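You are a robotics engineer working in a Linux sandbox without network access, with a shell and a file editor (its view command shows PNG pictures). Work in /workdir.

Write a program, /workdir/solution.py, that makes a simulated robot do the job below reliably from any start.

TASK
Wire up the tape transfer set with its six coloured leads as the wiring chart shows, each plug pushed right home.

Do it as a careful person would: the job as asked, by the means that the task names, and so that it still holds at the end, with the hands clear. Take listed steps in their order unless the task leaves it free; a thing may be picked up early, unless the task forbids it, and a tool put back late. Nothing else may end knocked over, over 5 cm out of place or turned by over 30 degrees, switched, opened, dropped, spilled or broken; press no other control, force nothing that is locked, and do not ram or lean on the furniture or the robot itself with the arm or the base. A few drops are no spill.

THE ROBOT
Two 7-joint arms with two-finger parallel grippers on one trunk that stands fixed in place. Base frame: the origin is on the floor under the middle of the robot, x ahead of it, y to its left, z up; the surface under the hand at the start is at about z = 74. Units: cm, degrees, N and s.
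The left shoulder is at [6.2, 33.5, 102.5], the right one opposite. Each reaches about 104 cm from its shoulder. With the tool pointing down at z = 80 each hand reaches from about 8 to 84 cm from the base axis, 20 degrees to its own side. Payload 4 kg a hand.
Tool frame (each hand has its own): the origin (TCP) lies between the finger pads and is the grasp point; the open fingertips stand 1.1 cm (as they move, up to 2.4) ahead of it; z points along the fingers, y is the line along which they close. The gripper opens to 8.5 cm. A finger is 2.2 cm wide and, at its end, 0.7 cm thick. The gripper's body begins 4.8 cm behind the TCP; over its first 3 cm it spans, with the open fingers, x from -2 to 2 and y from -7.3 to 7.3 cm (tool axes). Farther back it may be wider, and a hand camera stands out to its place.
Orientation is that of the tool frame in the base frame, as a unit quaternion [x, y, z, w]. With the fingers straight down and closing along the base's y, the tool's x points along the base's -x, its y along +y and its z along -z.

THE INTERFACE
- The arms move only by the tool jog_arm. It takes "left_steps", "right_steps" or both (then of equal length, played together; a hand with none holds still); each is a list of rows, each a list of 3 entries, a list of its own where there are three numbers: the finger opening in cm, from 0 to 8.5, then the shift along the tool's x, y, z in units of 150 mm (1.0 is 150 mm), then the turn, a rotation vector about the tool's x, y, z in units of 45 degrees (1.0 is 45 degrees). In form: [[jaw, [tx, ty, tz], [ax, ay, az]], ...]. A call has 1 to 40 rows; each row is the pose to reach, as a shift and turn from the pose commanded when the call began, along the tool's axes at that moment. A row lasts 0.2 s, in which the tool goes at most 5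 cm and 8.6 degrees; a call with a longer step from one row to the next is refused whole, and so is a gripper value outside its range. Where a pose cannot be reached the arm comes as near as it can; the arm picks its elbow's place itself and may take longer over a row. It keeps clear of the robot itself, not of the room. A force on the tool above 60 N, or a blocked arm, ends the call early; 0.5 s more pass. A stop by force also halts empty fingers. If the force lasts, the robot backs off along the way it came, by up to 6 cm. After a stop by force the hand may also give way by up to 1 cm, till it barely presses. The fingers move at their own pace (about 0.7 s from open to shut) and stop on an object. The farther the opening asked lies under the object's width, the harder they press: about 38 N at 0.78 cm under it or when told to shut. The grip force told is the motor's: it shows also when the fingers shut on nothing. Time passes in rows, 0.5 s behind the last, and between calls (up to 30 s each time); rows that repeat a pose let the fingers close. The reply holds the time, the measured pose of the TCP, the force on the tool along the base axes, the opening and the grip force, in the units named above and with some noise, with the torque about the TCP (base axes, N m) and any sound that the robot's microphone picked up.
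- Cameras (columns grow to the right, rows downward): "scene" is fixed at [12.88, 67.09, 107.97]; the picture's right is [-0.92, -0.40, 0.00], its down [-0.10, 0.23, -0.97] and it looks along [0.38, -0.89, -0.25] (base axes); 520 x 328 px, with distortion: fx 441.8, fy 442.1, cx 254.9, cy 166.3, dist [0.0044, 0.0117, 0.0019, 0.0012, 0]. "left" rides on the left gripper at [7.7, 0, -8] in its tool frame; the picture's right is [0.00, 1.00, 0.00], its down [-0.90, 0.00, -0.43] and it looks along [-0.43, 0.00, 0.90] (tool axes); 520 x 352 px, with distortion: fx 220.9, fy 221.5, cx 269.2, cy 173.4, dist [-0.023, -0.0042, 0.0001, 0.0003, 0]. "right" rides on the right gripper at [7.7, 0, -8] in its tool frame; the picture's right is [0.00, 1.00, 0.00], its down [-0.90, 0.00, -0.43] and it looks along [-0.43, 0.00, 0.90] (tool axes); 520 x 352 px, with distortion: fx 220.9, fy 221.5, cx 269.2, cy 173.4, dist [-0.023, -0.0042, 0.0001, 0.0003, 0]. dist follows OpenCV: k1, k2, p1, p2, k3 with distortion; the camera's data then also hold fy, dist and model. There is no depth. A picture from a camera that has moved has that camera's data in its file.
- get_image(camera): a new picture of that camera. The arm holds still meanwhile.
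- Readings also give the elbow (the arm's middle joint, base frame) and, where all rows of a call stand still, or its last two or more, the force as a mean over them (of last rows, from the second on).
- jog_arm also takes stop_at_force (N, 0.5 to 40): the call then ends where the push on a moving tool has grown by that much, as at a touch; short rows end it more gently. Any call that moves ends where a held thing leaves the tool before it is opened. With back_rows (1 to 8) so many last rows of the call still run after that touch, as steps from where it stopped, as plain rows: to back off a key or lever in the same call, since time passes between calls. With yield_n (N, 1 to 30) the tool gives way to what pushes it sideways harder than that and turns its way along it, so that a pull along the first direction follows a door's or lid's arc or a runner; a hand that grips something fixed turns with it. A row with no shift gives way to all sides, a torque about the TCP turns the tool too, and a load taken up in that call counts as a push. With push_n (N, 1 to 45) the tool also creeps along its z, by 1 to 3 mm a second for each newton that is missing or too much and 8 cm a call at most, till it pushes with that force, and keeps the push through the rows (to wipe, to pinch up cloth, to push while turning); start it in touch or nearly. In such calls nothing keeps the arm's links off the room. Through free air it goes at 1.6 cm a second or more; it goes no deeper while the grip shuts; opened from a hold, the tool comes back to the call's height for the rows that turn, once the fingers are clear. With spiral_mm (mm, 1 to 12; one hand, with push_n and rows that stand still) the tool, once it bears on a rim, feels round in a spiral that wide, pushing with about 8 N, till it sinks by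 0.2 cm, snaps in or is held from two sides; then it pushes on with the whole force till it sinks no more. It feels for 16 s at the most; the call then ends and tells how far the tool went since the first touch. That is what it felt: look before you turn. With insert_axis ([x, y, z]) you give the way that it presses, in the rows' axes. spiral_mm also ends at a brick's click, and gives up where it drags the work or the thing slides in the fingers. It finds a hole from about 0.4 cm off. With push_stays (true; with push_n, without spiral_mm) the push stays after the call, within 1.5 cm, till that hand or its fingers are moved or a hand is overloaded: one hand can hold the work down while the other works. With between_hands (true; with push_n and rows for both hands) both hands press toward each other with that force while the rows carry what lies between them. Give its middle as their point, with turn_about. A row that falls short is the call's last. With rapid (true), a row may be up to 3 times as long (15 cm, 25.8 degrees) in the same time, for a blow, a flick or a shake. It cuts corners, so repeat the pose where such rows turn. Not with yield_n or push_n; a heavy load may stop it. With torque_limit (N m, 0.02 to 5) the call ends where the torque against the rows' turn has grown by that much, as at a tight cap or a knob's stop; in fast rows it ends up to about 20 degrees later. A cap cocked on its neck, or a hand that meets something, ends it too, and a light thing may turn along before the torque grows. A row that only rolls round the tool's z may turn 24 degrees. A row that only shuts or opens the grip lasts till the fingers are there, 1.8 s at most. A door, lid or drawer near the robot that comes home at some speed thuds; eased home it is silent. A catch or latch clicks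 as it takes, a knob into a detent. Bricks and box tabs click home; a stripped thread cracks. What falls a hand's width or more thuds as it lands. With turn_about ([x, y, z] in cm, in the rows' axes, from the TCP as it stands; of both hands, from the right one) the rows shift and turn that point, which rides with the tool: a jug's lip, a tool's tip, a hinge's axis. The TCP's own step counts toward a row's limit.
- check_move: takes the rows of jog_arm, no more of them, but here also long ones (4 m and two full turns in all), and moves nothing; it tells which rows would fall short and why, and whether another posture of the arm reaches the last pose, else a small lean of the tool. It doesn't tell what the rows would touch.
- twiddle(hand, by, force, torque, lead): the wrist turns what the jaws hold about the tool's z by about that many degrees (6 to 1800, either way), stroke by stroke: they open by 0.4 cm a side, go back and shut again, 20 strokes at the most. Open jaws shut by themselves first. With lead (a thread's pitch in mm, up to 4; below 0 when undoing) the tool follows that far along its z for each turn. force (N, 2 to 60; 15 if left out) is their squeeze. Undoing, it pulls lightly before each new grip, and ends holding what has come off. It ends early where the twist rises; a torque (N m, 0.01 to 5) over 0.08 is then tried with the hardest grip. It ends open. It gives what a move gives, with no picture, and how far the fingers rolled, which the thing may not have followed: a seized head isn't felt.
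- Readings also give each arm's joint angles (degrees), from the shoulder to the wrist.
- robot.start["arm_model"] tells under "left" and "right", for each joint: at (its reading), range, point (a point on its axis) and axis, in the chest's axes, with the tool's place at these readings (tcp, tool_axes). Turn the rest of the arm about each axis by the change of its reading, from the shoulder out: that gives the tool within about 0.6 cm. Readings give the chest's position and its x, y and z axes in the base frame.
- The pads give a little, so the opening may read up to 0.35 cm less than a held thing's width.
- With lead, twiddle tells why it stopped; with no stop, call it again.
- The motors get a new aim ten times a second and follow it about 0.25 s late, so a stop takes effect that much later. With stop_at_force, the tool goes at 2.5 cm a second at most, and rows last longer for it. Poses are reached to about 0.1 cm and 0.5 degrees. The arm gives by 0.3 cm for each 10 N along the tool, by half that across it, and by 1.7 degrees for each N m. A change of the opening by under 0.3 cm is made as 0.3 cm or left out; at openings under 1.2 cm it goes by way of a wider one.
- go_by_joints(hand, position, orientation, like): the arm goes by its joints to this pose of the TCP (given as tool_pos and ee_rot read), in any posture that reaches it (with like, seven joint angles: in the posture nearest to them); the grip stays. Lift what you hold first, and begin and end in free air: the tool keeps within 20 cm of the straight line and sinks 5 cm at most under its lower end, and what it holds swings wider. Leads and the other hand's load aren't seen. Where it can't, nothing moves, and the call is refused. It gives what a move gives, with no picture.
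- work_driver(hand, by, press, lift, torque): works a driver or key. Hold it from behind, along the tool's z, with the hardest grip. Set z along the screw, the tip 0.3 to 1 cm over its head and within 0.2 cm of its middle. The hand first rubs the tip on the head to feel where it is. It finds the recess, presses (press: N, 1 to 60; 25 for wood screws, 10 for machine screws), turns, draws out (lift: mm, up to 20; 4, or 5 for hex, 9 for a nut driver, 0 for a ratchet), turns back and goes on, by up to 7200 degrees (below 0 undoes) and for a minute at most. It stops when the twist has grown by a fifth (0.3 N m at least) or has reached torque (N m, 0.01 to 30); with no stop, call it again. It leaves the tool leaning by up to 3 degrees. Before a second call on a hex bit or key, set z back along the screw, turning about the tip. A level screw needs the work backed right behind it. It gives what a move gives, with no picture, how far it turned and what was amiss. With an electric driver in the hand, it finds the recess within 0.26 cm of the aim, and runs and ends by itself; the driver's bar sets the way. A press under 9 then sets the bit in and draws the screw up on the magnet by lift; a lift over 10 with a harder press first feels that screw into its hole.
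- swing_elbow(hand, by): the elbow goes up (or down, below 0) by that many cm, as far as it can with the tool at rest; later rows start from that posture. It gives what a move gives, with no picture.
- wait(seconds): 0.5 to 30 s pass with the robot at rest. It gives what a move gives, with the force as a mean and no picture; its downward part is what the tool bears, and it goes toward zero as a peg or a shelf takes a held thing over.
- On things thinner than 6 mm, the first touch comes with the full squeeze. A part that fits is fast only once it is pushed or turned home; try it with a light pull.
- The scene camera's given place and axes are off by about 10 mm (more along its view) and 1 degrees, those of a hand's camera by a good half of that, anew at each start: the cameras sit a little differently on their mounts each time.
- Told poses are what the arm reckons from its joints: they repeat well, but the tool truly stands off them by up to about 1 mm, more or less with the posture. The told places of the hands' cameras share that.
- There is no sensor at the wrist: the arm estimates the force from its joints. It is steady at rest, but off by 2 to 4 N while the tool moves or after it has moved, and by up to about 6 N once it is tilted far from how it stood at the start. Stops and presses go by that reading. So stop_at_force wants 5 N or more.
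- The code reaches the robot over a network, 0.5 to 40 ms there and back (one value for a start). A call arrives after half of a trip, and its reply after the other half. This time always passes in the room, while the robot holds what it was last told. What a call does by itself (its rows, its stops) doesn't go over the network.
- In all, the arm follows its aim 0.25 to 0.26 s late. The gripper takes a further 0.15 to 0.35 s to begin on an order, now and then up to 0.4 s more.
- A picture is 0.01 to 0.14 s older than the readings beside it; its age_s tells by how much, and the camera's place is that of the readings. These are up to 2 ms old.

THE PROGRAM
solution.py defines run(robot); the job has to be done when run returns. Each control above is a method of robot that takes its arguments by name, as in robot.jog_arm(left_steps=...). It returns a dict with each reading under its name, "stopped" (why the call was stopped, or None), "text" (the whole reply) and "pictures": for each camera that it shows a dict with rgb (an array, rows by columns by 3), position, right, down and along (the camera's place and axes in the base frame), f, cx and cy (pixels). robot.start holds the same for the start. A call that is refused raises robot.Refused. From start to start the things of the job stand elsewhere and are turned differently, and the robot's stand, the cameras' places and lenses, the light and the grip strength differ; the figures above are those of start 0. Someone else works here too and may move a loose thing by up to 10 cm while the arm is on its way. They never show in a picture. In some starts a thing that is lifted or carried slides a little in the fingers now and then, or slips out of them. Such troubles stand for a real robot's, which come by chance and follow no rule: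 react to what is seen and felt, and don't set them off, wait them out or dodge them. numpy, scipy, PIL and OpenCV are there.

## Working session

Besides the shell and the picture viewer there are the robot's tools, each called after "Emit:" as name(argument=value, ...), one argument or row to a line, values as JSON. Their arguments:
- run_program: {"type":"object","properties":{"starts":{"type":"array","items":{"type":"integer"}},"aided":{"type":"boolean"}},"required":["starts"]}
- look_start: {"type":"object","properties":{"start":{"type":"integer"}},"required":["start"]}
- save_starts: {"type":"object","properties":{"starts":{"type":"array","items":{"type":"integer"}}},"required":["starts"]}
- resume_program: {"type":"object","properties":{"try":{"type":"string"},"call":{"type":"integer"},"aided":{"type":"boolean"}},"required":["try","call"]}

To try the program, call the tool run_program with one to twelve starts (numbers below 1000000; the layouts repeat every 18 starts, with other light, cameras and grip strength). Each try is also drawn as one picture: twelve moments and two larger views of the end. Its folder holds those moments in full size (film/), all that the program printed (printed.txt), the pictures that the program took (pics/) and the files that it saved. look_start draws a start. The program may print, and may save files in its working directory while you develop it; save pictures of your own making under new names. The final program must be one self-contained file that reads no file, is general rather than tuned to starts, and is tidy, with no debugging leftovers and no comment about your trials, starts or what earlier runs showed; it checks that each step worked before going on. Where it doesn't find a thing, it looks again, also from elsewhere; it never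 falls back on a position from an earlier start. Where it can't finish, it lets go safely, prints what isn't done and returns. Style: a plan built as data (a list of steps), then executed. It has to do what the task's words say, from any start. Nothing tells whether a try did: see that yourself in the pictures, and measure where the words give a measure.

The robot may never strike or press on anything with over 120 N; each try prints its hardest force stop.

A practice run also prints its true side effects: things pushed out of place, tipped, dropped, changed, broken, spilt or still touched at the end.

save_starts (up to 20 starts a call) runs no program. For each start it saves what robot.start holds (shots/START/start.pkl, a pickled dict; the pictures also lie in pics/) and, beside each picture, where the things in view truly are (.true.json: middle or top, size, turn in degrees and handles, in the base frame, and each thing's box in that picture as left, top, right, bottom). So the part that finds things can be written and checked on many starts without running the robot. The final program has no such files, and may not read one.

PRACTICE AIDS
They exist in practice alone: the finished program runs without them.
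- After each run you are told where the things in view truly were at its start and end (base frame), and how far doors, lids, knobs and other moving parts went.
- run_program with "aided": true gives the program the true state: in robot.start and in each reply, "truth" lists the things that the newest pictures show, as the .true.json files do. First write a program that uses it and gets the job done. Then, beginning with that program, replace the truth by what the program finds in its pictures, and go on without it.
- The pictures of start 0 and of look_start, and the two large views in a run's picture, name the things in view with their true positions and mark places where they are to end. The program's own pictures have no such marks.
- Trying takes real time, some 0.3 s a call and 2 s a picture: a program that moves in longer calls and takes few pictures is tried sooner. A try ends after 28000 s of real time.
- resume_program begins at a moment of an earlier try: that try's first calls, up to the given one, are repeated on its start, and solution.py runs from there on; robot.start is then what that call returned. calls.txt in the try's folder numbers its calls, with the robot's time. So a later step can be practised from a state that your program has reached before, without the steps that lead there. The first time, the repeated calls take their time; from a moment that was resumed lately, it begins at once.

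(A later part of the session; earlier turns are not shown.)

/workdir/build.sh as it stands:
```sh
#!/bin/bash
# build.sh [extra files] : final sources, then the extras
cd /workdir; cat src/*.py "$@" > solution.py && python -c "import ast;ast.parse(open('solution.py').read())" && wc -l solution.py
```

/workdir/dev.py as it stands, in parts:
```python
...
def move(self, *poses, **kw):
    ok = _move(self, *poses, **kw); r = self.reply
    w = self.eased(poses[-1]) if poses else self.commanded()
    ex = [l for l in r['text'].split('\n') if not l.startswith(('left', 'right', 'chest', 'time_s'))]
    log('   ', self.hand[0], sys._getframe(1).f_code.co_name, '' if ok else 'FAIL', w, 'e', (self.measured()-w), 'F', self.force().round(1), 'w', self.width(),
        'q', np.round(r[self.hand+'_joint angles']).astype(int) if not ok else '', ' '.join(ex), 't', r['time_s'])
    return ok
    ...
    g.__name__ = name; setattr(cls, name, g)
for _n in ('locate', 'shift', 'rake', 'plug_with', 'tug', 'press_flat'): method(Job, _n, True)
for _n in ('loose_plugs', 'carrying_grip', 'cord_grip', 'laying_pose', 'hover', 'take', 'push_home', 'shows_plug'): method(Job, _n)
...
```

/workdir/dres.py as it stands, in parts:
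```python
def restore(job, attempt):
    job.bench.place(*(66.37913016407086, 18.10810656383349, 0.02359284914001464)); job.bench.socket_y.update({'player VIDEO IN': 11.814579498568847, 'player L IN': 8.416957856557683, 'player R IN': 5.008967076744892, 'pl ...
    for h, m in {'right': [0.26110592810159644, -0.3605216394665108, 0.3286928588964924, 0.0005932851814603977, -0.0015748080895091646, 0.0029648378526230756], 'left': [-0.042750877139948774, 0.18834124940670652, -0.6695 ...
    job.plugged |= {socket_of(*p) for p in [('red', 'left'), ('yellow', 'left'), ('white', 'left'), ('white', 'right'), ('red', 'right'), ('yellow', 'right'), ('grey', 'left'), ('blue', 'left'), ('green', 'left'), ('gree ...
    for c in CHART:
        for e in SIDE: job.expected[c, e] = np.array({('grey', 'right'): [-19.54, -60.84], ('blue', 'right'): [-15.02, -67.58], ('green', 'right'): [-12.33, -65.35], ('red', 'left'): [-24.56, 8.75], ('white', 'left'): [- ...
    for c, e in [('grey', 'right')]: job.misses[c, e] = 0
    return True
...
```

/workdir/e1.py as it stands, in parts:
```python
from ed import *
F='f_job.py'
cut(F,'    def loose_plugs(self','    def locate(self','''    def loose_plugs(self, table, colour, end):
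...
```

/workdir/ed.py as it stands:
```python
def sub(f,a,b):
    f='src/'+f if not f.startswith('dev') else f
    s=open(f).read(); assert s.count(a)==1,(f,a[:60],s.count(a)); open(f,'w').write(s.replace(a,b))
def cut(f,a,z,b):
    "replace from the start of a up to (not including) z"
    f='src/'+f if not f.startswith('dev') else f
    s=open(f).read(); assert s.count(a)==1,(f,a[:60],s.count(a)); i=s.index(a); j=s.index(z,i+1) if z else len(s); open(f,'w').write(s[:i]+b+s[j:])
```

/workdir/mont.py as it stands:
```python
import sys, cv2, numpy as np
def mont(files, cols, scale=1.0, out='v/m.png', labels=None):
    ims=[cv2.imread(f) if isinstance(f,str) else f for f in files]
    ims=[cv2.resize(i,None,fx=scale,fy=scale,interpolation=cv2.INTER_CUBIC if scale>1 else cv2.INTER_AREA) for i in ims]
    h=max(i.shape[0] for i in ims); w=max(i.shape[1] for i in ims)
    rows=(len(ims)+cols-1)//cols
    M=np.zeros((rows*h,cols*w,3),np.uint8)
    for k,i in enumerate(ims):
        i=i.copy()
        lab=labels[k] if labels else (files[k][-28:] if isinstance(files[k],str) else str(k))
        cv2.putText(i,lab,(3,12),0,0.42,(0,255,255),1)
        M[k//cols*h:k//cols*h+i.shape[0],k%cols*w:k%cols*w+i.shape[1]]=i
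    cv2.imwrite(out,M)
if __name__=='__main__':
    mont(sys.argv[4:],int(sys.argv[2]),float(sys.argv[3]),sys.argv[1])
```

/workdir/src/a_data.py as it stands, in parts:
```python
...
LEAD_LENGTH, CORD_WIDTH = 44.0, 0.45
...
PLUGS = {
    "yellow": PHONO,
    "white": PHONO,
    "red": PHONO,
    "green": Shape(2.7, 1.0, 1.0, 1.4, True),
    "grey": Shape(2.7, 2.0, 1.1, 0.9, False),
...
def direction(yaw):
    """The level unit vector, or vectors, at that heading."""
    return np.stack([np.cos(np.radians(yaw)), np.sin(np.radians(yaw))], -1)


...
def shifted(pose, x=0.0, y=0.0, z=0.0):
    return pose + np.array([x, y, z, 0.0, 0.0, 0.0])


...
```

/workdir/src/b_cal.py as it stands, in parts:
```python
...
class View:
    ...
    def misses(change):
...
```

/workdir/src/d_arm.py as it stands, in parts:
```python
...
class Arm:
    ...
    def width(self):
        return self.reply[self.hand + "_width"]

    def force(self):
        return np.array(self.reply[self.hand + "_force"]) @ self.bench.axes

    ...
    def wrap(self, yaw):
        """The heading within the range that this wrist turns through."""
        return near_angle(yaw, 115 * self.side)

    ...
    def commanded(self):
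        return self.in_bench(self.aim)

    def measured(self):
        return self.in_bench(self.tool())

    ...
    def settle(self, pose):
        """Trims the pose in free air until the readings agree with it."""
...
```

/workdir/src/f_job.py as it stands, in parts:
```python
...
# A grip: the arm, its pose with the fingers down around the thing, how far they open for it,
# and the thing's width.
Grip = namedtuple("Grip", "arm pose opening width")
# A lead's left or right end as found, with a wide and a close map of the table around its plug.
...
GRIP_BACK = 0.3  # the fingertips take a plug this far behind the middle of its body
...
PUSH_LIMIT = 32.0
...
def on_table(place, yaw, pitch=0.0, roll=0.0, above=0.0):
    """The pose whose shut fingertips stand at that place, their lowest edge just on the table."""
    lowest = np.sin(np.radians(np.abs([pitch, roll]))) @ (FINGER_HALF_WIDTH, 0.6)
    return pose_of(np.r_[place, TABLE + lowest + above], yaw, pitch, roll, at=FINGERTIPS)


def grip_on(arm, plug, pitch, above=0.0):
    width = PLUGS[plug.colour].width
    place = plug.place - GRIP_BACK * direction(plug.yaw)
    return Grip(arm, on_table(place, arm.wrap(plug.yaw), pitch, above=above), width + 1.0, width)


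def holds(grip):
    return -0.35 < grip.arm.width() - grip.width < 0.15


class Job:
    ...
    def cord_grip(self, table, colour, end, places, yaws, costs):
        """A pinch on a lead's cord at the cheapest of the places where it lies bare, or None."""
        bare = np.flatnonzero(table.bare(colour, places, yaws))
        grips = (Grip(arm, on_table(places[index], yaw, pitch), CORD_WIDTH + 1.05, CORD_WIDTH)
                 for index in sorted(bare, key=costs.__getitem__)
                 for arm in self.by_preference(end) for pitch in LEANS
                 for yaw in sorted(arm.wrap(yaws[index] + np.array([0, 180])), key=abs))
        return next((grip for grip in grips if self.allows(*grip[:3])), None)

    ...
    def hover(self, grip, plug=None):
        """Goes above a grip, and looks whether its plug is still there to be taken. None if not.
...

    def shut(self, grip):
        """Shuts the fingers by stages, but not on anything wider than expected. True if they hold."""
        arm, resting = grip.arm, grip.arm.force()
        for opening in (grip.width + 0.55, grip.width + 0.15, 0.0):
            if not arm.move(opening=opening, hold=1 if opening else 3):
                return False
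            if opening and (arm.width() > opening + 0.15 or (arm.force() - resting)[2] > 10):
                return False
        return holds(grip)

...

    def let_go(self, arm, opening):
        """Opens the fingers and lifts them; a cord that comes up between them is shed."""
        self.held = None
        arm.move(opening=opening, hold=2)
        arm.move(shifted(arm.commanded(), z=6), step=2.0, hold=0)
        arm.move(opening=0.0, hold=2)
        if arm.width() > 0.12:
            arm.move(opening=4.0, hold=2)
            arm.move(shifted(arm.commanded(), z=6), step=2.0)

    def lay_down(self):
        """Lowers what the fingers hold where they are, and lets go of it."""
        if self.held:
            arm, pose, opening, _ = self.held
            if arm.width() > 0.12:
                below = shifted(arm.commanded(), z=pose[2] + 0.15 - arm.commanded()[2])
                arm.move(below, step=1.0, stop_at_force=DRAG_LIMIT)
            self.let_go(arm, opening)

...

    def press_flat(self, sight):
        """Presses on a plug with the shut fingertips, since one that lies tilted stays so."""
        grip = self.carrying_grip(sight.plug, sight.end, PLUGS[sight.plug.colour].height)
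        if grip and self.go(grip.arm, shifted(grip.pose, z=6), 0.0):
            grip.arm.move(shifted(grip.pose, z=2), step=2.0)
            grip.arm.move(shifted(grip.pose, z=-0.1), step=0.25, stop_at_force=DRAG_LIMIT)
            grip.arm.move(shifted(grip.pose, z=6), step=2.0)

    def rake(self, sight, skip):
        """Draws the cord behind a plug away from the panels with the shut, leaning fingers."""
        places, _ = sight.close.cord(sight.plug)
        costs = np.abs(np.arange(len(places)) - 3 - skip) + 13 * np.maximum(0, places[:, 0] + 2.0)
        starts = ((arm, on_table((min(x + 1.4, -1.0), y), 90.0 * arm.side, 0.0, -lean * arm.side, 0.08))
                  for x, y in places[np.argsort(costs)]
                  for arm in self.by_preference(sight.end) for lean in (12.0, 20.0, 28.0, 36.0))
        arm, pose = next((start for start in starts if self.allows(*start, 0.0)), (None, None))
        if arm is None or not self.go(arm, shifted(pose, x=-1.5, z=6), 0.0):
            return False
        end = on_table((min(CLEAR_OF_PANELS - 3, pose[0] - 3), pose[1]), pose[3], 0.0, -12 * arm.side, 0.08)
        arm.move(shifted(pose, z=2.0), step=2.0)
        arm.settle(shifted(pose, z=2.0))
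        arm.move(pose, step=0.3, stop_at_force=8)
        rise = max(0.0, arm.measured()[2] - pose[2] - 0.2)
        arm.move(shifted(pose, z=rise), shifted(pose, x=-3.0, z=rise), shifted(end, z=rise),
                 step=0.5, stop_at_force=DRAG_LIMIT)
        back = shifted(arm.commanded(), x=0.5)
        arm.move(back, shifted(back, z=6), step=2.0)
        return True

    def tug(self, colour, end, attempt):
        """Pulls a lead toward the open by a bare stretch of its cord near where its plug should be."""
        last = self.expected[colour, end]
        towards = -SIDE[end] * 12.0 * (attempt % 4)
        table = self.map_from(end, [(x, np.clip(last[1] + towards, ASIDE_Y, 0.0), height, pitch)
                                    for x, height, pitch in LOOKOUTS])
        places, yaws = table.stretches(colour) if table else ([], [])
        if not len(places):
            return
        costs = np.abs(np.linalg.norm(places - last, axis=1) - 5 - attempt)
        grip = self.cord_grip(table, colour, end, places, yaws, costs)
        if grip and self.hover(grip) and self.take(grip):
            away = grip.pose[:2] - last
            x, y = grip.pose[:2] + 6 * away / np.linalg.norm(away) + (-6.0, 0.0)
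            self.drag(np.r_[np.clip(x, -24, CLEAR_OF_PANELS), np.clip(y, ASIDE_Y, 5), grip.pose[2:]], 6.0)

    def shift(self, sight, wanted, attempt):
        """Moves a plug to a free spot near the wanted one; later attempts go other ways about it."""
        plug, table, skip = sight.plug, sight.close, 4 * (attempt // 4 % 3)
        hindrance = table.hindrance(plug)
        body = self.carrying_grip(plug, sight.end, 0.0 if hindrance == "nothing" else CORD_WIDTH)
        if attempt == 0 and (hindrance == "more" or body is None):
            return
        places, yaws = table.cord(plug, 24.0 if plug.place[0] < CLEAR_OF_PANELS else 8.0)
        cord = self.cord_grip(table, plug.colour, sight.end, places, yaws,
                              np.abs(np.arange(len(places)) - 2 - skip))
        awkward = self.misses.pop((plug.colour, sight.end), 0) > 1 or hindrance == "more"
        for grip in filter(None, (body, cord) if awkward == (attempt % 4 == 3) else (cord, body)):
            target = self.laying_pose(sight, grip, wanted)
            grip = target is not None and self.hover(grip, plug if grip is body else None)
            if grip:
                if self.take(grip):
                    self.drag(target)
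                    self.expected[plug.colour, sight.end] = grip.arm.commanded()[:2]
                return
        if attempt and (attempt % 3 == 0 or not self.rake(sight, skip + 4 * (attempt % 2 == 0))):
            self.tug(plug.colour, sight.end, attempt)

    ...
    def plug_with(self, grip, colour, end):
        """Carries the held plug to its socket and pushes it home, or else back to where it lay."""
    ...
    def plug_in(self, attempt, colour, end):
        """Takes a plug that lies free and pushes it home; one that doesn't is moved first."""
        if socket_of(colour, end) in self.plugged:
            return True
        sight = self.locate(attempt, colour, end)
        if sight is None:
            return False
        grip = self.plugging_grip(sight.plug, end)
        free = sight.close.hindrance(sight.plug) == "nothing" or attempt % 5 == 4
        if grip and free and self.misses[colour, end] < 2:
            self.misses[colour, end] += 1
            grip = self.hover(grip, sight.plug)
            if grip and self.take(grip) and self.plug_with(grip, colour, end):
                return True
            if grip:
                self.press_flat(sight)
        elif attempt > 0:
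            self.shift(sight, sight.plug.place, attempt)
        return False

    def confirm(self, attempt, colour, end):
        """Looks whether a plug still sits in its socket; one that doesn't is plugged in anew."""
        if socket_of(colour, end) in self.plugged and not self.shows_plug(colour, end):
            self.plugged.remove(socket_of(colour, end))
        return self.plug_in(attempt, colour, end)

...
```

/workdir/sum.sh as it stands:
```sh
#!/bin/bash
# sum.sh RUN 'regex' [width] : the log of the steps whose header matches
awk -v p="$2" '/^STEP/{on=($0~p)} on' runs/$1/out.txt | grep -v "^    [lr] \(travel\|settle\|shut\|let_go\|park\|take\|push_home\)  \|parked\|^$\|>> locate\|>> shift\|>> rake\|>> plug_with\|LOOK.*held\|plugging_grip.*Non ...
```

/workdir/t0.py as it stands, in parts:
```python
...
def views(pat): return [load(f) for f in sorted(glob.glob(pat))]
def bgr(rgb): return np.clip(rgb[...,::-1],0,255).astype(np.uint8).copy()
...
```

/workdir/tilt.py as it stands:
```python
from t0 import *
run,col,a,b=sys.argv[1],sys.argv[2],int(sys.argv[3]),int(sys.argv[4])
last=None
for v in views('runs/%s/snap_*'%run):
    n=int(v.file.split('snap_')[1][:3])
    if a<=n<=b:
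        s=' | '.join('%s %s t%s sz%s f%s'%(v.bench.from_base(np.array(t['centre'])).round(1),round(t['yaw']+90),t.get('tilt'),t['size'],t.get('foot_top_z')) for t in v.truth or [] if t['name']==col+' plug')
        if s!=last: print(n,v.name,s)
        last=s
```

```bash
cd /workdir && ./sum.sh 019_start208 'plug_in' 170 | grep "STEP\|press_flat \[-\|take \[\|push_home\|hover \|drag" | sed 's/Grip(right, //g' | cut -c1-150 | head -60; python tilt.py 019_start208 grey 0 200 | cut -d'|' -f2 | head -20;  python tilt.py 019_start208 grey 0 200 | cut -c1-12 | tr '\n' ' '
```

```text
STEP plug_in grey right n=0 t 1091.0
L2  hover [[-20.75 -57.45 76.64 -68.3 24. 0. ], 3.00, 2.00), Plug(grey, [-20.27 -58.64], -68.30, 0.91)] -> [-20.76 -57.46 76.64 -68.24 24. 0. ], 3
 take [[-20.76 -57.46 76.64 -68.24 24. 0. ], 3.00, 2.00)] -> True
 push_home [right, [-3.53 -40.6 80.1 0. 24. 0. ], 0.90] -> False
 r press_flat [-20.39 -58.36 79.5 -68.3 0. 0. ] e [0.05 0. -0.06 0.45 -0.06 0.1 ] F [0.3 1.2 -0.1] w 0.0 q t 1149.8
 r press_flat [-20.39 -58.36 77.4 -68.3 0. 0. ] e [0.04 -0.05 0.06 0.45 -0.06 0.1 ] F [-0.5 2.5 4.9] w 0.0 q t 1152.3
 r press_flat [-20.39 -58.36 83.5 -68.3 0. 0. ] e [0.01 -0.08 -0.04 0.45 -0.06 0.1 ] F [0.1 2.1 0. ] w 0.0 q t 1153.8
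STEP plug_in grey right n=1 t 1153.8
L6  hover [[-21.29 -57.03 76.64 -58.58 24. 0. ], 3.00, 2.00), Plug(grey, [-20.63 -58.12], -58.58, 0.79)] -> [-21.28 -57.02 76.64 -58.73 24. 0. ], 
 take [[-21.28 -57.02 76.64 -58.73 24. 0. ], 3.00, 2.00)] -> True
 push_home [right, [-3.53 -40.6 80.16 0. 24. 0. ], 0.90] -> False
 r press_flat [-20.78 -57.86 79.5 -58.58 0. 0. ] e [-0.07 0.12 -0.11 -0.11 -0.06 0.1 ] F [0.3 1.3 1.1] w 0.0 q t 1213.9
 r press_flat [-20.78 -57.86 77.4 -58.58 0. 0. ] e [-0.07 0.01 0.07 -0.11 -0.06 0.1 ] F [-0.2 0.2 4.6] w 0.0 q t 1216.5
 r press_flat [-20.78 -57.86 83.5 -58.58 0. 0. ] e [-0.01 0.03 -0.06 -0.11 -0.01 0.26] F [0. 1.7 0.6] w 0.0 q t 1218.0
STEP plug_in grey right n=2 t 1218.0
 hover [[-22.76 -54.67 76.4 -62.55 0. 0. ], 1.50, 0.45), None] -> [-22.76 -54.67 76.4 -62.55 0. 0. ], 1.50, 0.45)
 take [[-22.76 -54.67 76.4 -62.55 0. 0. ], 1.50, 0.45)] -> True
 r drag [-19.08 -54.26 78.9 -77.55 0. 0. ] e [-0.03 0.01 -0.02 0.03 0.22 -0.27] F [-0.6 1.1 1. ] w 0.25 q t 1240.5
STEP plug_in grey right n=3 t 1246.3
L12  hover [[-18.42 -56.68 76.64 -50.12 24. 0. ], 3.00, 2.00), Plug(grey, [-17.6 -57.66], -50.12, 0.85)] -> [-18.44 -56.69 76.64 -50.16 24. 0. ], 
 take [[-18.44 -56.69 76.64 -50.16 24. 0. ], 3.00, 2.00)] -> False
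 r press_flat [-17.8 -57.43 79.5 -50.12 0. 0. ] e [-0.04 0.03 -0.02 -0.06 0.25 -0.26] F [0.3 1.8 1.1] w 0.0 q t 1272.0
 r press_flat [-17.8 -57.43 77.4 -50.12 0. 0. ] e [0. -0.01 0.06 -0.06 0.25 -0.26] F [0.5 0.9 2.4] w 0.0 q t 1274.5
 r press_flat [-17.8 -57.43 83.5 -50.12 0. 0. ] e [0.01 0.08 0.07 -0.06 0.35 -0.21] F [0.8 1.8 0.1] w 0.0 q t 1276.0
STEP plug_in grey right n=4 t 1276.0
L15  hover [[-18.53 -56.78 76.64 -49.41 24. 0. ], 3.00, 2.00), Plug(grey, [-17.7 -57.75], -49.41, 0.84)] -> [-18.53 -56.79 76.64 -49.37 24. 0. ], 
 take [[-18.53 -56.79 76.64 -49.37 24. 0. ], 3.00, 2.00)] -> False
 r press_flat [-17.89 -57.53 79.5 -49.41 0. 0. ] e [0.02 0.01 0.02 0.1 0.14 -0.31] F [0. 1.3 0.6] w 0.0 q t 1301.0
 r press_flat [-17.89 -57.53 77.4 -49.41 0. 0. ] e [0. -0.02 0.09 -0. 0.25 -0.26] F [-0.2 2.3 3.9] w 0.0 q t 1303.5
 r press_flat [-17.89 -57.53 83.5 -49.41 0. 0. ] e [0. 0. 0.04 -0. 0.25 -0.26] F [0. 1.4 0.3] w 0.0 q t 1305.0
STEP plug_in grey right n=5 t 1305.0
 hover [[-21.69 -52.81 76.4 -50.47 0. 0. ], 1.50, 0.45), None] -> [-21.69 -52.81 76.4 -50.47 0. 0. ], 1.50, 0.45)
 take [[-21.69 -52.81 76.4 -50.47 0. 0. ], 1.50, 0.45)] -> True
 r drag [-16.04 -53.81 78.9 -50.47 0. 0. ] e [-0.02 -0.02 -0.07 0.04 -0.01 -0.26] F [-0.5 2. 1.2] w 0.25 q t 1328.4
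STEP plug_in grey right n=6 t 1334.2
L20  hover [[-12.47 -57.27 76.64 -50.02 24. 0. ], 3.00, 2.00), Plug(grey, [-11.65 -58.24], -50.02, 0.92)] -> [-12.49 -57.28 76.64 -50.09 24. 0. ],
 take [[-12.49 -57.28 76.64 -50.09 24. 0. ], 3.00, 2.00)] -> True
 push_home [right, [-3.53 -40.6 80.12 0. 24. 0. ], 0.90] -> False
 r press_flat [-11.84 -58.01 79.5 -50.02 0. 0. ] e [0.06 0.01 0.13 0.3 0.15 -0.06] F [0.9 2.7 0.9] w 0.0 q t 1392.0
 r press_flat [-11.84 -58.01 77.4 -50.02 0. 0. ] e [0.04 -0.01 0.12 0.3 0.15 -0.06] F [0.6 2.5 1.6] w 0.0 q t 1394.5
 r press_flat [-11.84 -58.01 83.5 -50.02 0. 0. ] e [0.07 0.05 0.12 0.3 0.15 -0.06] F [0.5 1.6 1. ] w 0.0 q t 1396.0
STEP plug_in grey right n=7 t 1396.0
L24  hover [[-12.75 -57.15 76.64 -44.51 24. 0. ], 3.00, 2.00), Plug(grey, [-11.84 -58.04], -44.51, 0.94)] -> [-12.75 -57.15 76.64 -44.59 24. 0. ],
 take [[-12.75 -57.15 76.64 -44.59 24. 0. ], 3.00, 2.00)] -> True
 push_home [right, [-3.53 -40.6 80.16 0. 24. 0. ], 0.90] -> False
 r press_flat [-12.05 -57.83 79.5 -44.51 0. 0. ] e [0.07 0. 0.06 0.29 0.09 -0.21] F [0.8 0.5 -0.2] w 0.0 q t 1456.0
 r press_flat [-12.05 -57.83 77.4 -44.51 0. 0. ] e [0.12 -0.04 0.07 0.18 0.09 -0.21] F [0.9 0.3 0.4] w 0.0 q t 1458.5
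 r press_flat [-12.05 -57.83 83.5 -44.51 0. 0. ] e [0.1 -0.04 0.13 0.18 0.19 -0.17] F [0.3 1.4 0.7] w 0.0 q t 1460.0
STEP plug_in grey right n=8 t 1460.0
 hover [[-18.65 -51.88 76.4 -36.11 0. 0. ], 1.50, 0.45), None] -> [-18.65 -51.88 76.4 -36.11 0. 0. ], 1.50, 0.45)
 take [[-18.65 -51.88 76.4 -36.11 0. 0. ], 1.50, 0.45)] -> True
 r drag [-24.85 -49.15 78.9 -36.11 0. 0. ] e [0.09 0.02 0.05 -0.02 -0.04 -0.25] F [0.8 2.1 1.1] w 0.25 q t 1483.0
STEP plug_in grey right n=9 t 1488.6
L30  hover [[-19.28 -54.62 76.64 -32.87 24. 0. ], 3.00, 2.00), Plug(grey, [-18.21 -55.31], -32.87, 0.82)] -> [-19.28 -54.62 76.64 -34.13 24. 0. ],
 take [[-19.28 -54.62 76.64 -34.13 24. 0. ], 3.00, 2.00)] -> False
 r press_flat [-18.46 -55.15 79.5 -32.87 0. 0. ] e [0.03 0.02 -0.04 -0.26 -0.04 -0.25] F [0.1 1.8 -0.3] w 0.0 q t 1513.8
 r press_flat [-18.46 -55.15 77.4 -32.87 0. 0. ] e [0.02 0.01 0.06 -0.26 0.07 -0.22] F [0.7 1.8 2.2] w 0.0 q t 1516.4
 r press_flat [-18.46 -55.15 83.5 -32.87 0. 0. ] e [-0. 0.04 0.02 -0.26 0.07 -0.22] F [0.6 1.2 -0.2] w 0.0 q t 1517.9
STEP plug_in grey right n=10 t 1517.9
L33  hover [[-19.22 -54.78 76.64 -33.95 24. 0. ], 3.00, 2.00), Plug(grey, [-18.16 -55.49], -33.95, 0.82)] -> [-19.23 -54.79 76.64 -33.95 24. 0. ],
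 [-20.4 -58.3  75. ] -67 t70 sz[2.0, 1.1, 4.6] f[73.7, 76.3]
 [ -3.1 -40.5  78.5] 0 t69 sz[2.0, 1.1, 4.6] f[77.1, 79.8]
 [-20.8 -57.7  75.1] -60 t74 sz[2.0, 1.1, 4.6] f[73.7, 76.5]
 [ -3.2 -40.6  78.5] -3 t73 sz[2.0, 1.1, 4.6] f[77.1, 79.9]
 [-20.9 -57.8  75.1] -60 t74 sz[2.0, 1.1, 4.6] f[73.8, 76.5]
 [-17.9 -57.3  75.2] -53 t74 sz[2.0, 1.1, 4.6] f[73.7, 76.7]
 [-17.9 -57.4  75.2] -51 t75 sz[2.0, 1.1, 4.6] f[73.8, 76.5]
 [-17.9 -57.5  75.1] -52 t75 sz[2.0, 1.1, 4.6] f[73.8, 76.5]
 [-11.8 -58.   75.1] -49 t67 sz[2.0, 1.1, 4.6] f[73.6, 76.5]
 [ -3.  -40.5  78.6] 0 t66 sz[2.0, 1.1, 4.6] f[77.2, 80.0]
 [-11.9 -57.9  75.1] -43 t65 sz[2.0, 1.1, 4.6] f[73.6, 76.6]
 [ -2.8 -40.5  78.6] 0 t65 sz[2.0, 1.1, 4.6] f[77.1, 80.0]
 [-11.9 -57.4  75.1] -40 t65 sz[2.0, 1.1, 4.6] f[73.6, 76.6]
 [-18.5 -55.   75.2] -38 t72 sz[2.0, 1.1, 4.6] f[73.7, 76.8]
 [-18.6 -55.2  75.2] -36 t74 sz[2.0, 1.1, 4.6] f[73.8, 76.6]
0 map_from [ 3 held [ -1. 4 map_from [ 7 held [ -1. 8 map_from [ 10 map_from  13 map_from  16 map_from  18 map_from  21 held [ -1 22 map_from  25 held [ -1 26 map_from  28 map_from  31 map_from  
```

```bash
cd /workdir && cat > raw.py <<'E'
from t0 import *
# raw.py RUN n n n : raw pictures
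ims=[];lab=[]
for run,n in zip(sys.argv[1::2],sys.argv[2::2]):
    v=views('runs/%s/snap_%03d*'%(run,int(n)))[0]; ims.append(cv2.resize(bgr(255*(v.picture['rgb']/255)**.8),None,fx=1.5,fy=1.5,interpolation=cv2.INTER_CUBIC)); lab.append(v.tag)
mont(ims,2,1,'v/m.png',lab)
E
python raw.py 017_start208 113 017_start208 116 017_start208 125 017_start208 127 019_start208 18 019_start208 20
```

```text
(no output)
```

View /workdir/v/m.png

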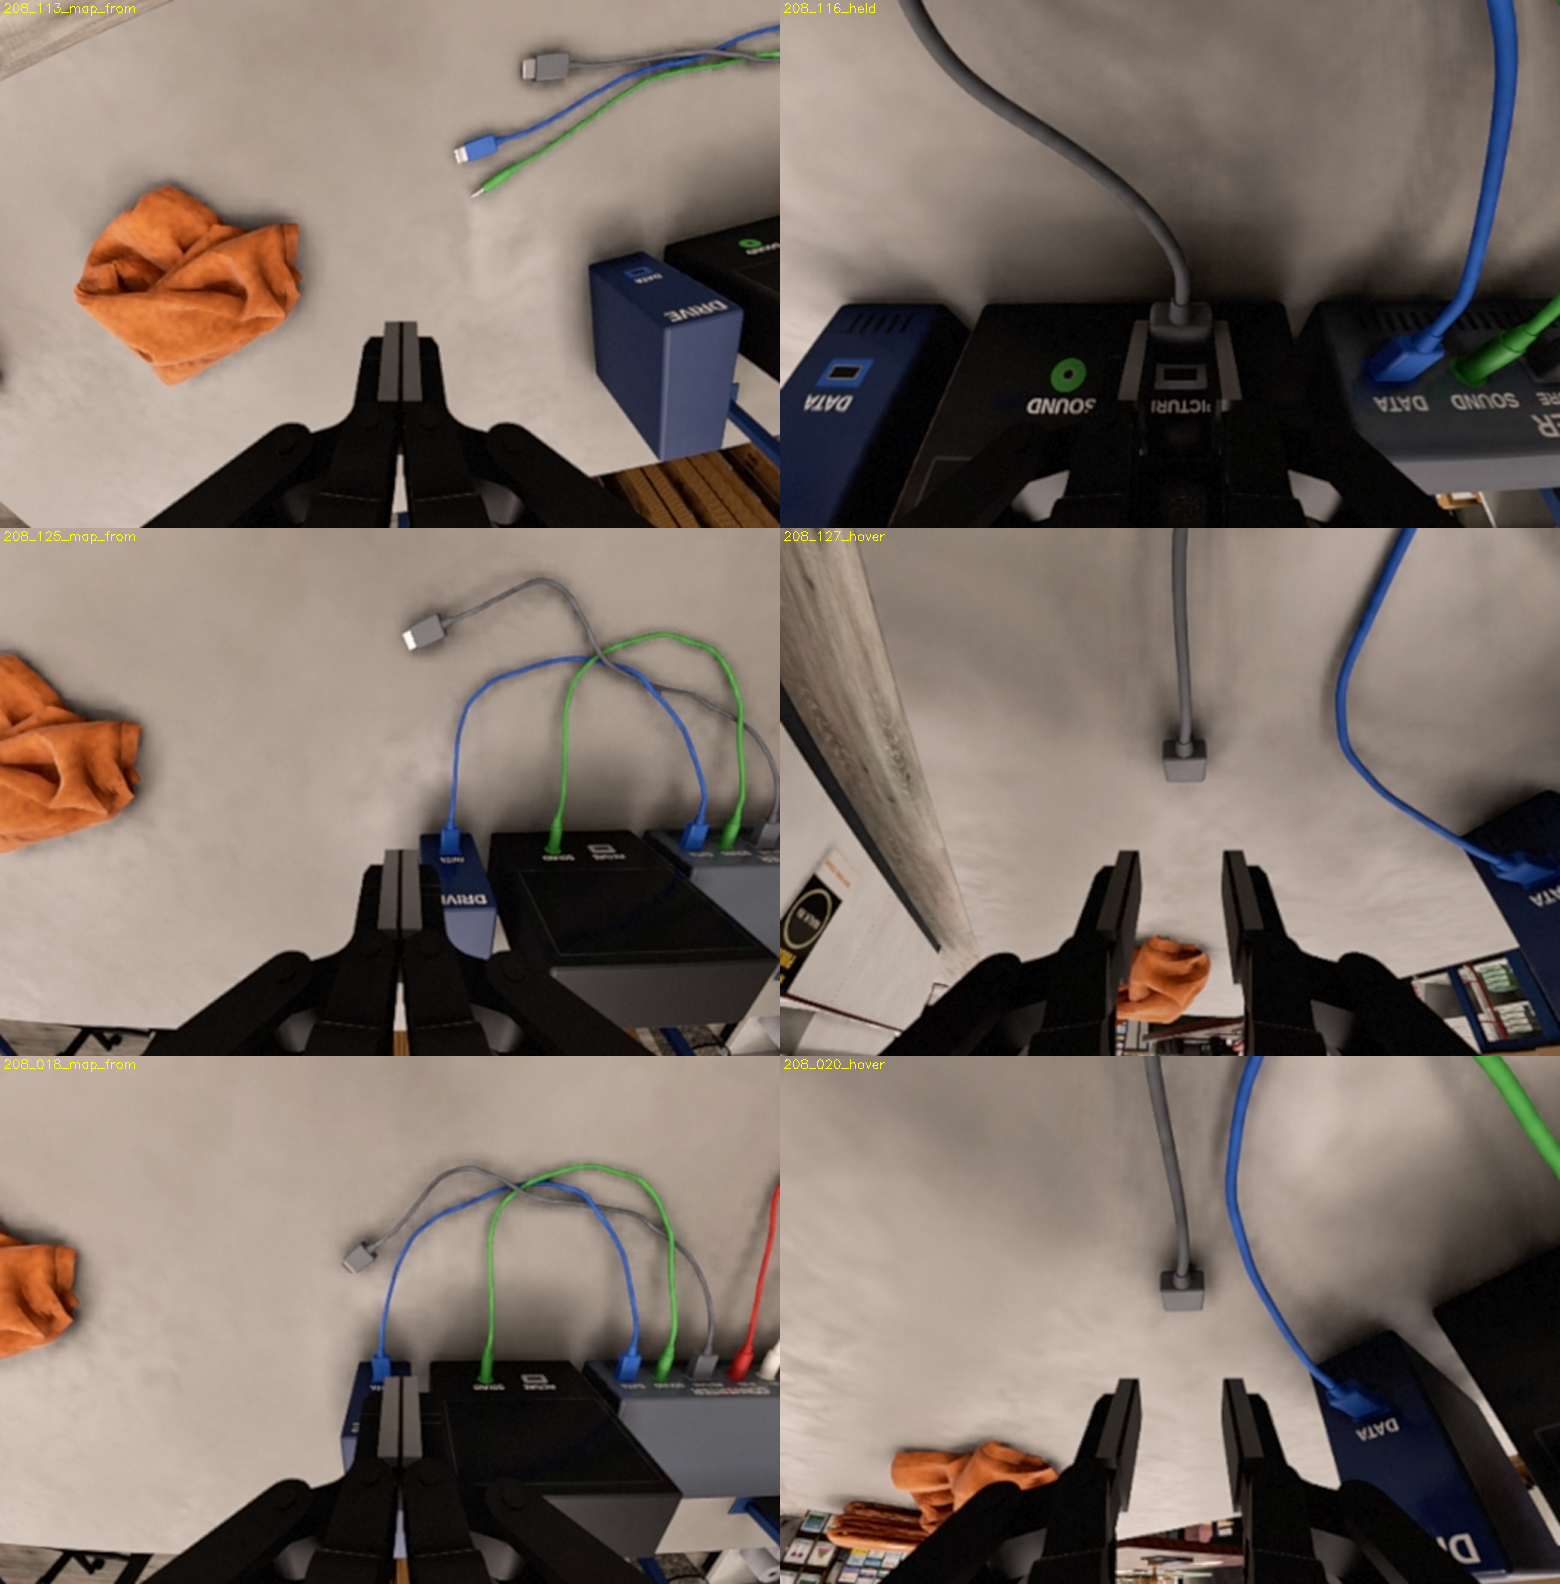

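```bash
cd /workdir && cat > e3.py <<'E'
from ed import *
F='f_job.py'
cut(F,'    def press_flat(self','    def rake(self','')
cut(F,'    def shut(self','    def let_go(self','''    def pinch(self, grip):
        """Feels for the table and shuts the fingers by stages, but not on anything too wide."""
        arm, pose = grip.arm, grip.pose
        arm.move(shifted(pose, z=-0.2), step=0.4, hold=2)
        rise = np.clip(arm.measured()[2] - pose[2], 0.0, 0.4)
        arm.move(shifted(pose, z=0.05 + rise), step=0.4)
        resting = arm.force()
        for opening in (grip.width + 0.55, grip.width + 0.15):
            if (not arm.move(opening=opening) or arm.width() > opening + 0.15
                    or (arm.force() - resting)[2] > 10):
                return False
        return arm.move(opening=0.0, hold=3)

    def pinch_flat(self, grip):
        """Holds a plug lightly and presses it on the table, so that a tilted one slips in straight."""
        arm, pose, resting = grip.arm, grip.pose, grip.arm.force()
        if not arm.move(opening=grip.width - 0.15, hold=3) or arm.width() > grip.width + 0.35:
            return False
        while arm.measured()[2] > pose[2] + 0.08 and (arm.force() - resting)[2] < PUSH_LIMIT:
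            if not arm.move(shifted(arm.commanded(), z=-0.2)):
                return False
        return arm.move(opening=0.0, hold=3) and arm.move(arm.measured())

    def take(self, grip, pinch):
        """Lowers the hovering fingers and shuts them in the given way. True if they hold."""
        arm, pose = grip.arm, grip.pose
        arm.move(shifted(pose, z=1.5), step=2.5)
        arm.settle(shifted(pose, z=1.5))
        resting = arm.force()
        if (arm.move(shifted(pose, z=0.55), step=0.5) and (arm.force() - resting)[2] < 7
                and pinch(grip) and holds(grip)):
            self.held = grip
            return True
        self.let_go(arm, grip.opening)
        return False

''')
cut(F,'''            self.misses[colour, end] += 1''','    def confirm(self','''            pinch = self.pinch_flat if (colour, end) in self.misses else self.pinch
            self.misses[colour, end] += 1
            grip = self.hover(grip, sight.plug)
            return bool(grip) and self.take(grip, pinch) and self.plug_with(grip, colour, end)
        if attempt > 0:
            self.shift(sight, sight.plug.place, attempt)
        return False

''')
sub(F,'''        awkward = self.misses.pop((plug.colour, sight.end), 0) > 1 or hindrance == "more"
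''','''        awkward = self.misses.pop((plug.colour, sight.end), 0) > 1 or hindrance == "more"
''')
sub(F,'self.hover(grip) and self.take(grip):','self.hover(grip) and self.take(grip, self.pinch):')
sub(F,'if self.take(grip):','if self.take(grip, self.pinch):')
E
python e3.py; sed -i "s/, 'press_flat')/)/" dev.py; sed -i 's/job.misses\[c, e\] = 0/job.misses[c, e] = 1/' mkres.py; sed -i 's/shut\\|let_go/pinch\\|let_go/' sum.sh; python mkres.py 017_start208 1090 'grey right' && ./build.sh dev.py dres.py
```

```text
1392 solution.py
```

Emit:
resume_program(
  try="017_start208",
  call=717,
  aided=true,
)

```text
start 208: the program ran to its end; ended at 1153 s after 42 calls; force stops 0; side effects: none; picture: runs/020_start208/film.png
truly, at the start (base frame, cm): yellow lead middle [57.9, 2.1, 74.3]; yellow plug middle [52.4, 25.6, 74.6], turned 13.0 degrees; yellow plug middle [63.3, -21.5, 74.6], turned -167.0 degrees; white lead middle [37.4, 0.7, 74.3]; white plug middle [35.9, 24.8, 74.6], turned 3.0 degrees; white plug middle [38.7, -23.4, 74.6], turned -177.0 degrees; red lead middle [42.9, 2.7, 74.3]; red plug middle [41.9, 26.8, 74.6], turned 2.0 degrees; red plug middle [43.8, -21.4, 74.6], turned -178.0 degrees; grey lead middle [63.4, -8.4, 74.3]; grey plug middle [64.7, 15.7, 74.5], turned -3.0 degrees; grey plug middle [62.0, -32.4, 74.5], turned 177.0 degrees; green lead middle [53.9, -18.3, 74.3]; green plug middle [48.6, 4.9, 74.5], turned 1.0 degrees; green plug middle [57.3, -41.9, 74.5], turned 173.0 degrees; blue lead middle [51.4, -14.1, 74.2]
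truly, at the end (base frame, cm): yellow lead middle [52.9, 10.1, 76.0]; yellow plug middle [65.1, 18.1, 78.0], turned -90.0 degrees; yellow plug middle [65.0, 5.5, 78.0], turned -90.0 degrees; white lead middle [52.8, 9.8, 76.2]; white plug middle [65.1, 14.7, 78.0], turned -97.0 degrees; white plug middle [65.1, 2.1, 78.0], turned -89.0 degrees; red lead middle [52.6, 4.8, 75.8]; red plug middle [65.1, 11.3, 78.0], turned -90.0 degrees; grey lead middle [54.1, -16.3, 75.7]; grey plug middle [65.1, -5.5, 78.0], turned -90.0 degrees; grey plug middle [65.0, -22.5, 78.1], turned -90.0 degrees; green lead middle [53.2, -18.7, 75.8]; green plug middle [65.4, -9.5, 78.0], turned -90.0 degrees; green plug middle [65.4, -27.5, 78.0], turned -90.0 degrees; blue lead middle [53.9, -25.4, 75.8]; blue plug middle [65.1, -13.2, 78.0], turned -90.0 degrees
```

```bash
cd /workdir && R=$(ls -d runs/0* | tail -1 | cut -d/ -f2); echo $R; grep "STEP\|pinch\|take \[\|push_home \[r" runs/$R/out.txt | sed 's/  */ /g; s/Grip(right, //g' | cut -c1-140 | head -50; python tilt.py $R grey 0 200 | cut -d'|' -f2 | head
```

```text
020_start208
STEP plug_in grey right n=0 t 1091.0
 r pinch_flat [-20.76 -57.46 77.19 -68. 24. 0. ] e [ 0.01 -0.09 0.02 0.16 -0.12 0.06] F [-0.7 1.7 2.5] w 2.0 q t 1106.5
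 r pinch_flat [-20.76 -57.46 76.99 -68. 24. 0. ] e [ 0.02 -0.08 0.21 0.11 -0.01 0.14] F [-1.5 2.1 6.8] w 2.0 q t 1107.4
 r pinch_flat [-20.76 -57.46 76.79 -68. 24. 0. ] e [ 0.02 -0.07 0.39 -0.01 0.2 0.03] F [-2.2 2.7 11.3] w 2.0 q t 1108.3
 r pinch_flat [-20.76 -57.46 76.59 -68. 24. 0. ] e [ 0.05 -0.02 0.51 0.11 0.24 0.17] F [-3.1 3.8 13.7] w 2.0 q t 1109.3
 r pinch_flat [-20.76 -57.46 76.39 -68. 24. 0. ] e [0.02 0.04 0.54 0.11 0.24 0.17] F [-3. 3.7 14.2] w 2.0 q t 1110.2
 r pinch_flat [-20.76 -57.46 76.19 -68. 24. 0. ] e [0.02 0.06 0.56 0.11 0.24 0.17] F [-3.9 4.6 14.7] w 2.0 q t 1111.1
 r pinch_flat [-20.76 -57.46 75.99 -68. 24. 0. ] e [0.01 0.07 0.67 0.11 0.24 0.17] F [-3.5 3.7 17.4] w 2.0 q t 1112.0
 r pinch_flat [-20.76 -57.46 75.99 -68. 24. 0. ] e [-0. 0.07 0.66 0.11 0.4 0.14] F [-1.4 3.5 17.3] w 2.0 q t 1113.3
 r pinch_flat [-20.76 -57.39 76.65 -67.89 24.4 0.14] e [-0.03 -0.05 0.01 -0.01 -0.09 -0.06] F [-0.5 0.8 2.4] w 2.0 q t 1114.2
 take [[-20.76 -57.46 76.64 -68. 24. 0. ], 3.00, 2.00), .] -> True
 push_home [right, [ -3.53 -40.6 80.11 0. 24. 0. ], 0.90] -> True
STEP clear_hands n=0 t 1140.9
 [-20.4 -58.3  75. ] -67 t70 sz[2.0, 1.1, 4.6] f[73.7, 76.3]
1 map_from [-20.4 -58.3  75. ] -67 t70 sz[2.0, 1.1, 4.6] f[73.7, 76.3]
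 [ -3.2 -40.5  78.1] 0 t83 sz[2.0, 1.1, 4.6] f[77.3, 79.0]
```

```bash
cd /workdir && cat > e4.py <<'E'
from ed import *
F='f_job.py'
sub(F,'''# and the thing's width.
Grip = namedtuple("Grip", "arm pose opening width")''','''# and the thing's width and height.
Grip = namedtuple("Grip", "arm pose opening width height")''')
sub(F,'''    width = PLUGS[plug.colour].width
    place = plug.place - GRIP_BACK * direction(plug.yaw)
    return Grip(arm, on_table(place, arm.wrap(plug.yaw), pitch, above=above), width + 1.0, width)
''','''    shape = PLUGS[plug.colour]
    pose = on_table(plug.place - GRIP_BACK * direction(plug.yaw), arm.wrap(plug.yaw), pitch, above=above)
    return Grip(arm, pose, shape.width + 1.0, shape.width, shape.height)
''')
sub(F,'CORD_WIDTH + 1.05, CORD_WIDTH)','CORD_WIDTH + 1.05, CORD_WIDTH, CORD_WIDTH)')
sub(F,'arm, pose, opening, _ = self.held','arm, pose, opening = self.held[:3]')
sub(F,'''        if not arm.move(opening=grip.width - 0.15, hold=3)''','''        arm.move(shifted(pose, z=0.68 * grip.height))
        if not arm.move(opening=grip.width - 0.15, hold=3)''')
E
python e4.py; python mkres.py 017_start209 1032 'grey right' && ./build.sh dev.py dres.py
```

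```text
1393 solution.py
```

Emit:
resume_program(
  try="017_start209",
  call=613,
  aided=true,
)

```text
start 209: the program ran to its end; ended at 1095 s after 43 calls; force stops 0; side effects: none; picture: runs/021_start209/film.png
truly, at the start (base frame, cm): yellow lead middle [47.7, -15.9, 74.3]; yellow plug middle [46.3, 8.2, 74.6], turned 3.0 degrees; yellow plug middle [48.9, -40.0, 74.6], turned -177.0 degrees; white lead middle [33.2, -7.5, 74.3]; white plug middle [35.2, 16.6, 74.6], turned -5.0 degrees; white plug middle [31.1, -31.5, 74.6], turned 175.0 degrees; red lead middle [42.7, -19.9, 74.3]; red plug middle [41.9, 4.2, 74.6], turned 2.0 degrees; red plug middle [43.5, -44.1, 74.6], turned -178.0 degrees; grey lead middle [56.5, -18.1, 74.3]; grey plug middle [57.8, 5.9, 74.5], turned -1.0 degrees; grey plug middle [54.8, -42.1, 74.5], turned 175.0 degrees; green lead middle [35.0, -28.9, 74.2]; green plug middle [36.9, -4.6, 74.5], turned -4.0 degrees; green plug middle [33.1, -53.1, 74.5], turned 175.0 degrees; blue lead middle [58.9, -28.5, 74.2]
truly, at the end (base frame, cm): yellow lead middle [48.4, -0.7, 75.9]; yellow plug middle [60.1, 8.1, 78.0], turned -90.0 degrees; yellow plug middle [60.1, -4.5, 78.0], turned -90.0 degrees; white lead middle [47.7, -0.8, 76.1]; white plug middle [60.1, 4.7, 78.0], turned -90.0 degrees; white plug middle [60.1, -7.9, 78.0], turned -89.0 degrees; red lead middle [47.5, -4.8, 75.8]; red plug middle [60.0, 1.3, 78.0], turned -90.0 degrees; red plug middle [60.0, -11.3, 77.9], turned -89.0 degrees; grey lead middle [51.9, -39.9, 75.1]; grey plug middle [48.6, -48.0, 74.5], turned 3.0 degrees; grey plug middle [60.1, -32.5, 78.0], turned -90.0 degrees; green lead middle [41.5, -28.3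, 75.1]; green plug middle [60.3, -19.5, 78.0], turned -90.0 degrees; green plug middle [34.6, -49.0, 74.5], turned -177.0 degrees; blue lead middle [46.3, -41.0, 74.6]
not done: the grey lead is not plugged into converter PICTURE
not done: the green lead is not plugged into monitor SOUND
not done: the blue lead is not plugged into converter DATA
not done: the blue lead is not plugged into drive DATA
```

```bash
cd /workdir && R=$(ls -d runs/0* | tail -1 | cut -d/ -f2); echo $R; grep "STEP\|pinch\|take \[\|push_home \[r\|< locate" runs/$R/out.txt | sed 's/  */ /g; s/Grip(right, //g' | cut -c1-140 | head -50; python tilt.py $R grey 0 200 | cut -c1-170 | head
```

```text
021_start209
STEP plug_in grey right n=0 t 1032.6
 < locate [0, grey, right] -> Plug(grey, [-16.23 -78.81], -144.55, 0.86)
 r pinch_flat [ -15.17 -78.09 77.39 -145.37 24. 0. ] e [ 0. 0.08 0.02 0.08 -0.17 -0.33] F [ 0.6 2.4 -1.5] w 3.0 q t 1047.0
 r pinch_flat [ -15.17 -78.09 77.39 -145.37 24. 0. ] e [ 0.02 0.08 0.01 0.08 -0.17 -0.33] F [0.9 2.7 0.2] w 2.17 q t 1048.7
 r pinch_flat [ -15.17 -78.09 77.19 -145.37 24. 0. ] e [ 0.02 0.08 0.21 0.08 -0.17 -0.33] F [0.2 2.9 2.5] w 2.17 q t 1049.6
 r pinch_flat [ -15.17 -78.09 76.99 -145.37 24. 0. ] e [ 0.03 0.06 0.34 -0.04 -0.05 -0.34] F [0. 3. 4.6] w 2.17 q t 1050.5
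 r pinch_flat [ -15.17 -78.09 76.79 -145.37 24. 0. ] e [ 0.11 -0.01 0.22 0.02 -0.2 -0.06] F [1.1 1.7 2.5] w 2.07 q t 1052.1
 r pinch_flat [ -15.17 -78.09 76.59 -145.37 24. 0. ] e [ 0.11 -0.03 0.37 0.04 -0.06 0.01] F [0.3 1.9 4.6] w 2.07 q t 1053.0
 r pinch_flat [ -15.17 -78.09 76.39 -145.37 24. 0. ] e [ 0.13 -0.08 0.43 0.04 -0.06 0.01] F [0. 1.8 5.2] w 2.03 q t 1054.0
 r pinch_flat [ -15.17 -78.09 76.19 -145.37 24. 0. ] e [ 0.15 -0.11 0.56 0.03 0.05 -0.02] F [0.2 0.9 7.8] w 1.99 q t 1055.0
 r pinch_flat [ -15.17 -78.09 75.99 -145.37 24. 0. ] e [ 0.15 -0.12 0.73 -0.1 0.02 -0.11] F [-0.5 0.8 9.8] w 1.99 q t 1055.9
 r pinch_flat [ -15.17 -78.09 75.79 -145.37 24. 0. ] e [ 0.16 -0.12 0.92 -0.05 0.19 -0.04] F [-1.4 1.8 13.3] w 1.99 q t 1056.8
 r pinch_flat [ -15.17 -78.09 75.79 -145.37 24. 0. ] e [ 0.16 -0.12 0.92 -0.15 -0.12 0.2 ] F [-1.8 2.1 13.9] w 1.99 q t 1058.5
 r pinch_flat [ -15.01 -78.22 76.71 -145.51 23.88 0.2 ] e [ 0.03 0.07 0.05 0.15 -0.11 -0.37] F [ 0.5 1.8 -1. ] w 1.99 q t 1059.4
 take [[ -15.17 -78.09 76.64 -145.37 24. 0. ], 3.00, 2.00, 1.10), .] -> True
 push_home [right, [ -3.53 -40.59 80.21 0. 24. 0. ], 0.90] -> True
STEP clear_hands n=0 t 1090.2
0 map_from [ -9.6 -75.5  74.5] 150 t90 sz[2.0, 1.1, 4.6] f[74.0, 75.1] | [-16.2 -78.8  74.9] 216 t89 sz[2.0, 1.1, 4.6] f[74.0, 75.9]
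3 held [-13.  -56.2  74.5] 96 t90 sz[2.0, 1.1, 4.6] f[74.0, 75.1] | [ -2.9 -40.7  78. ] 0 t90 sz[2.0, 1.1, 4.6] f[77.5, 78.6]
```

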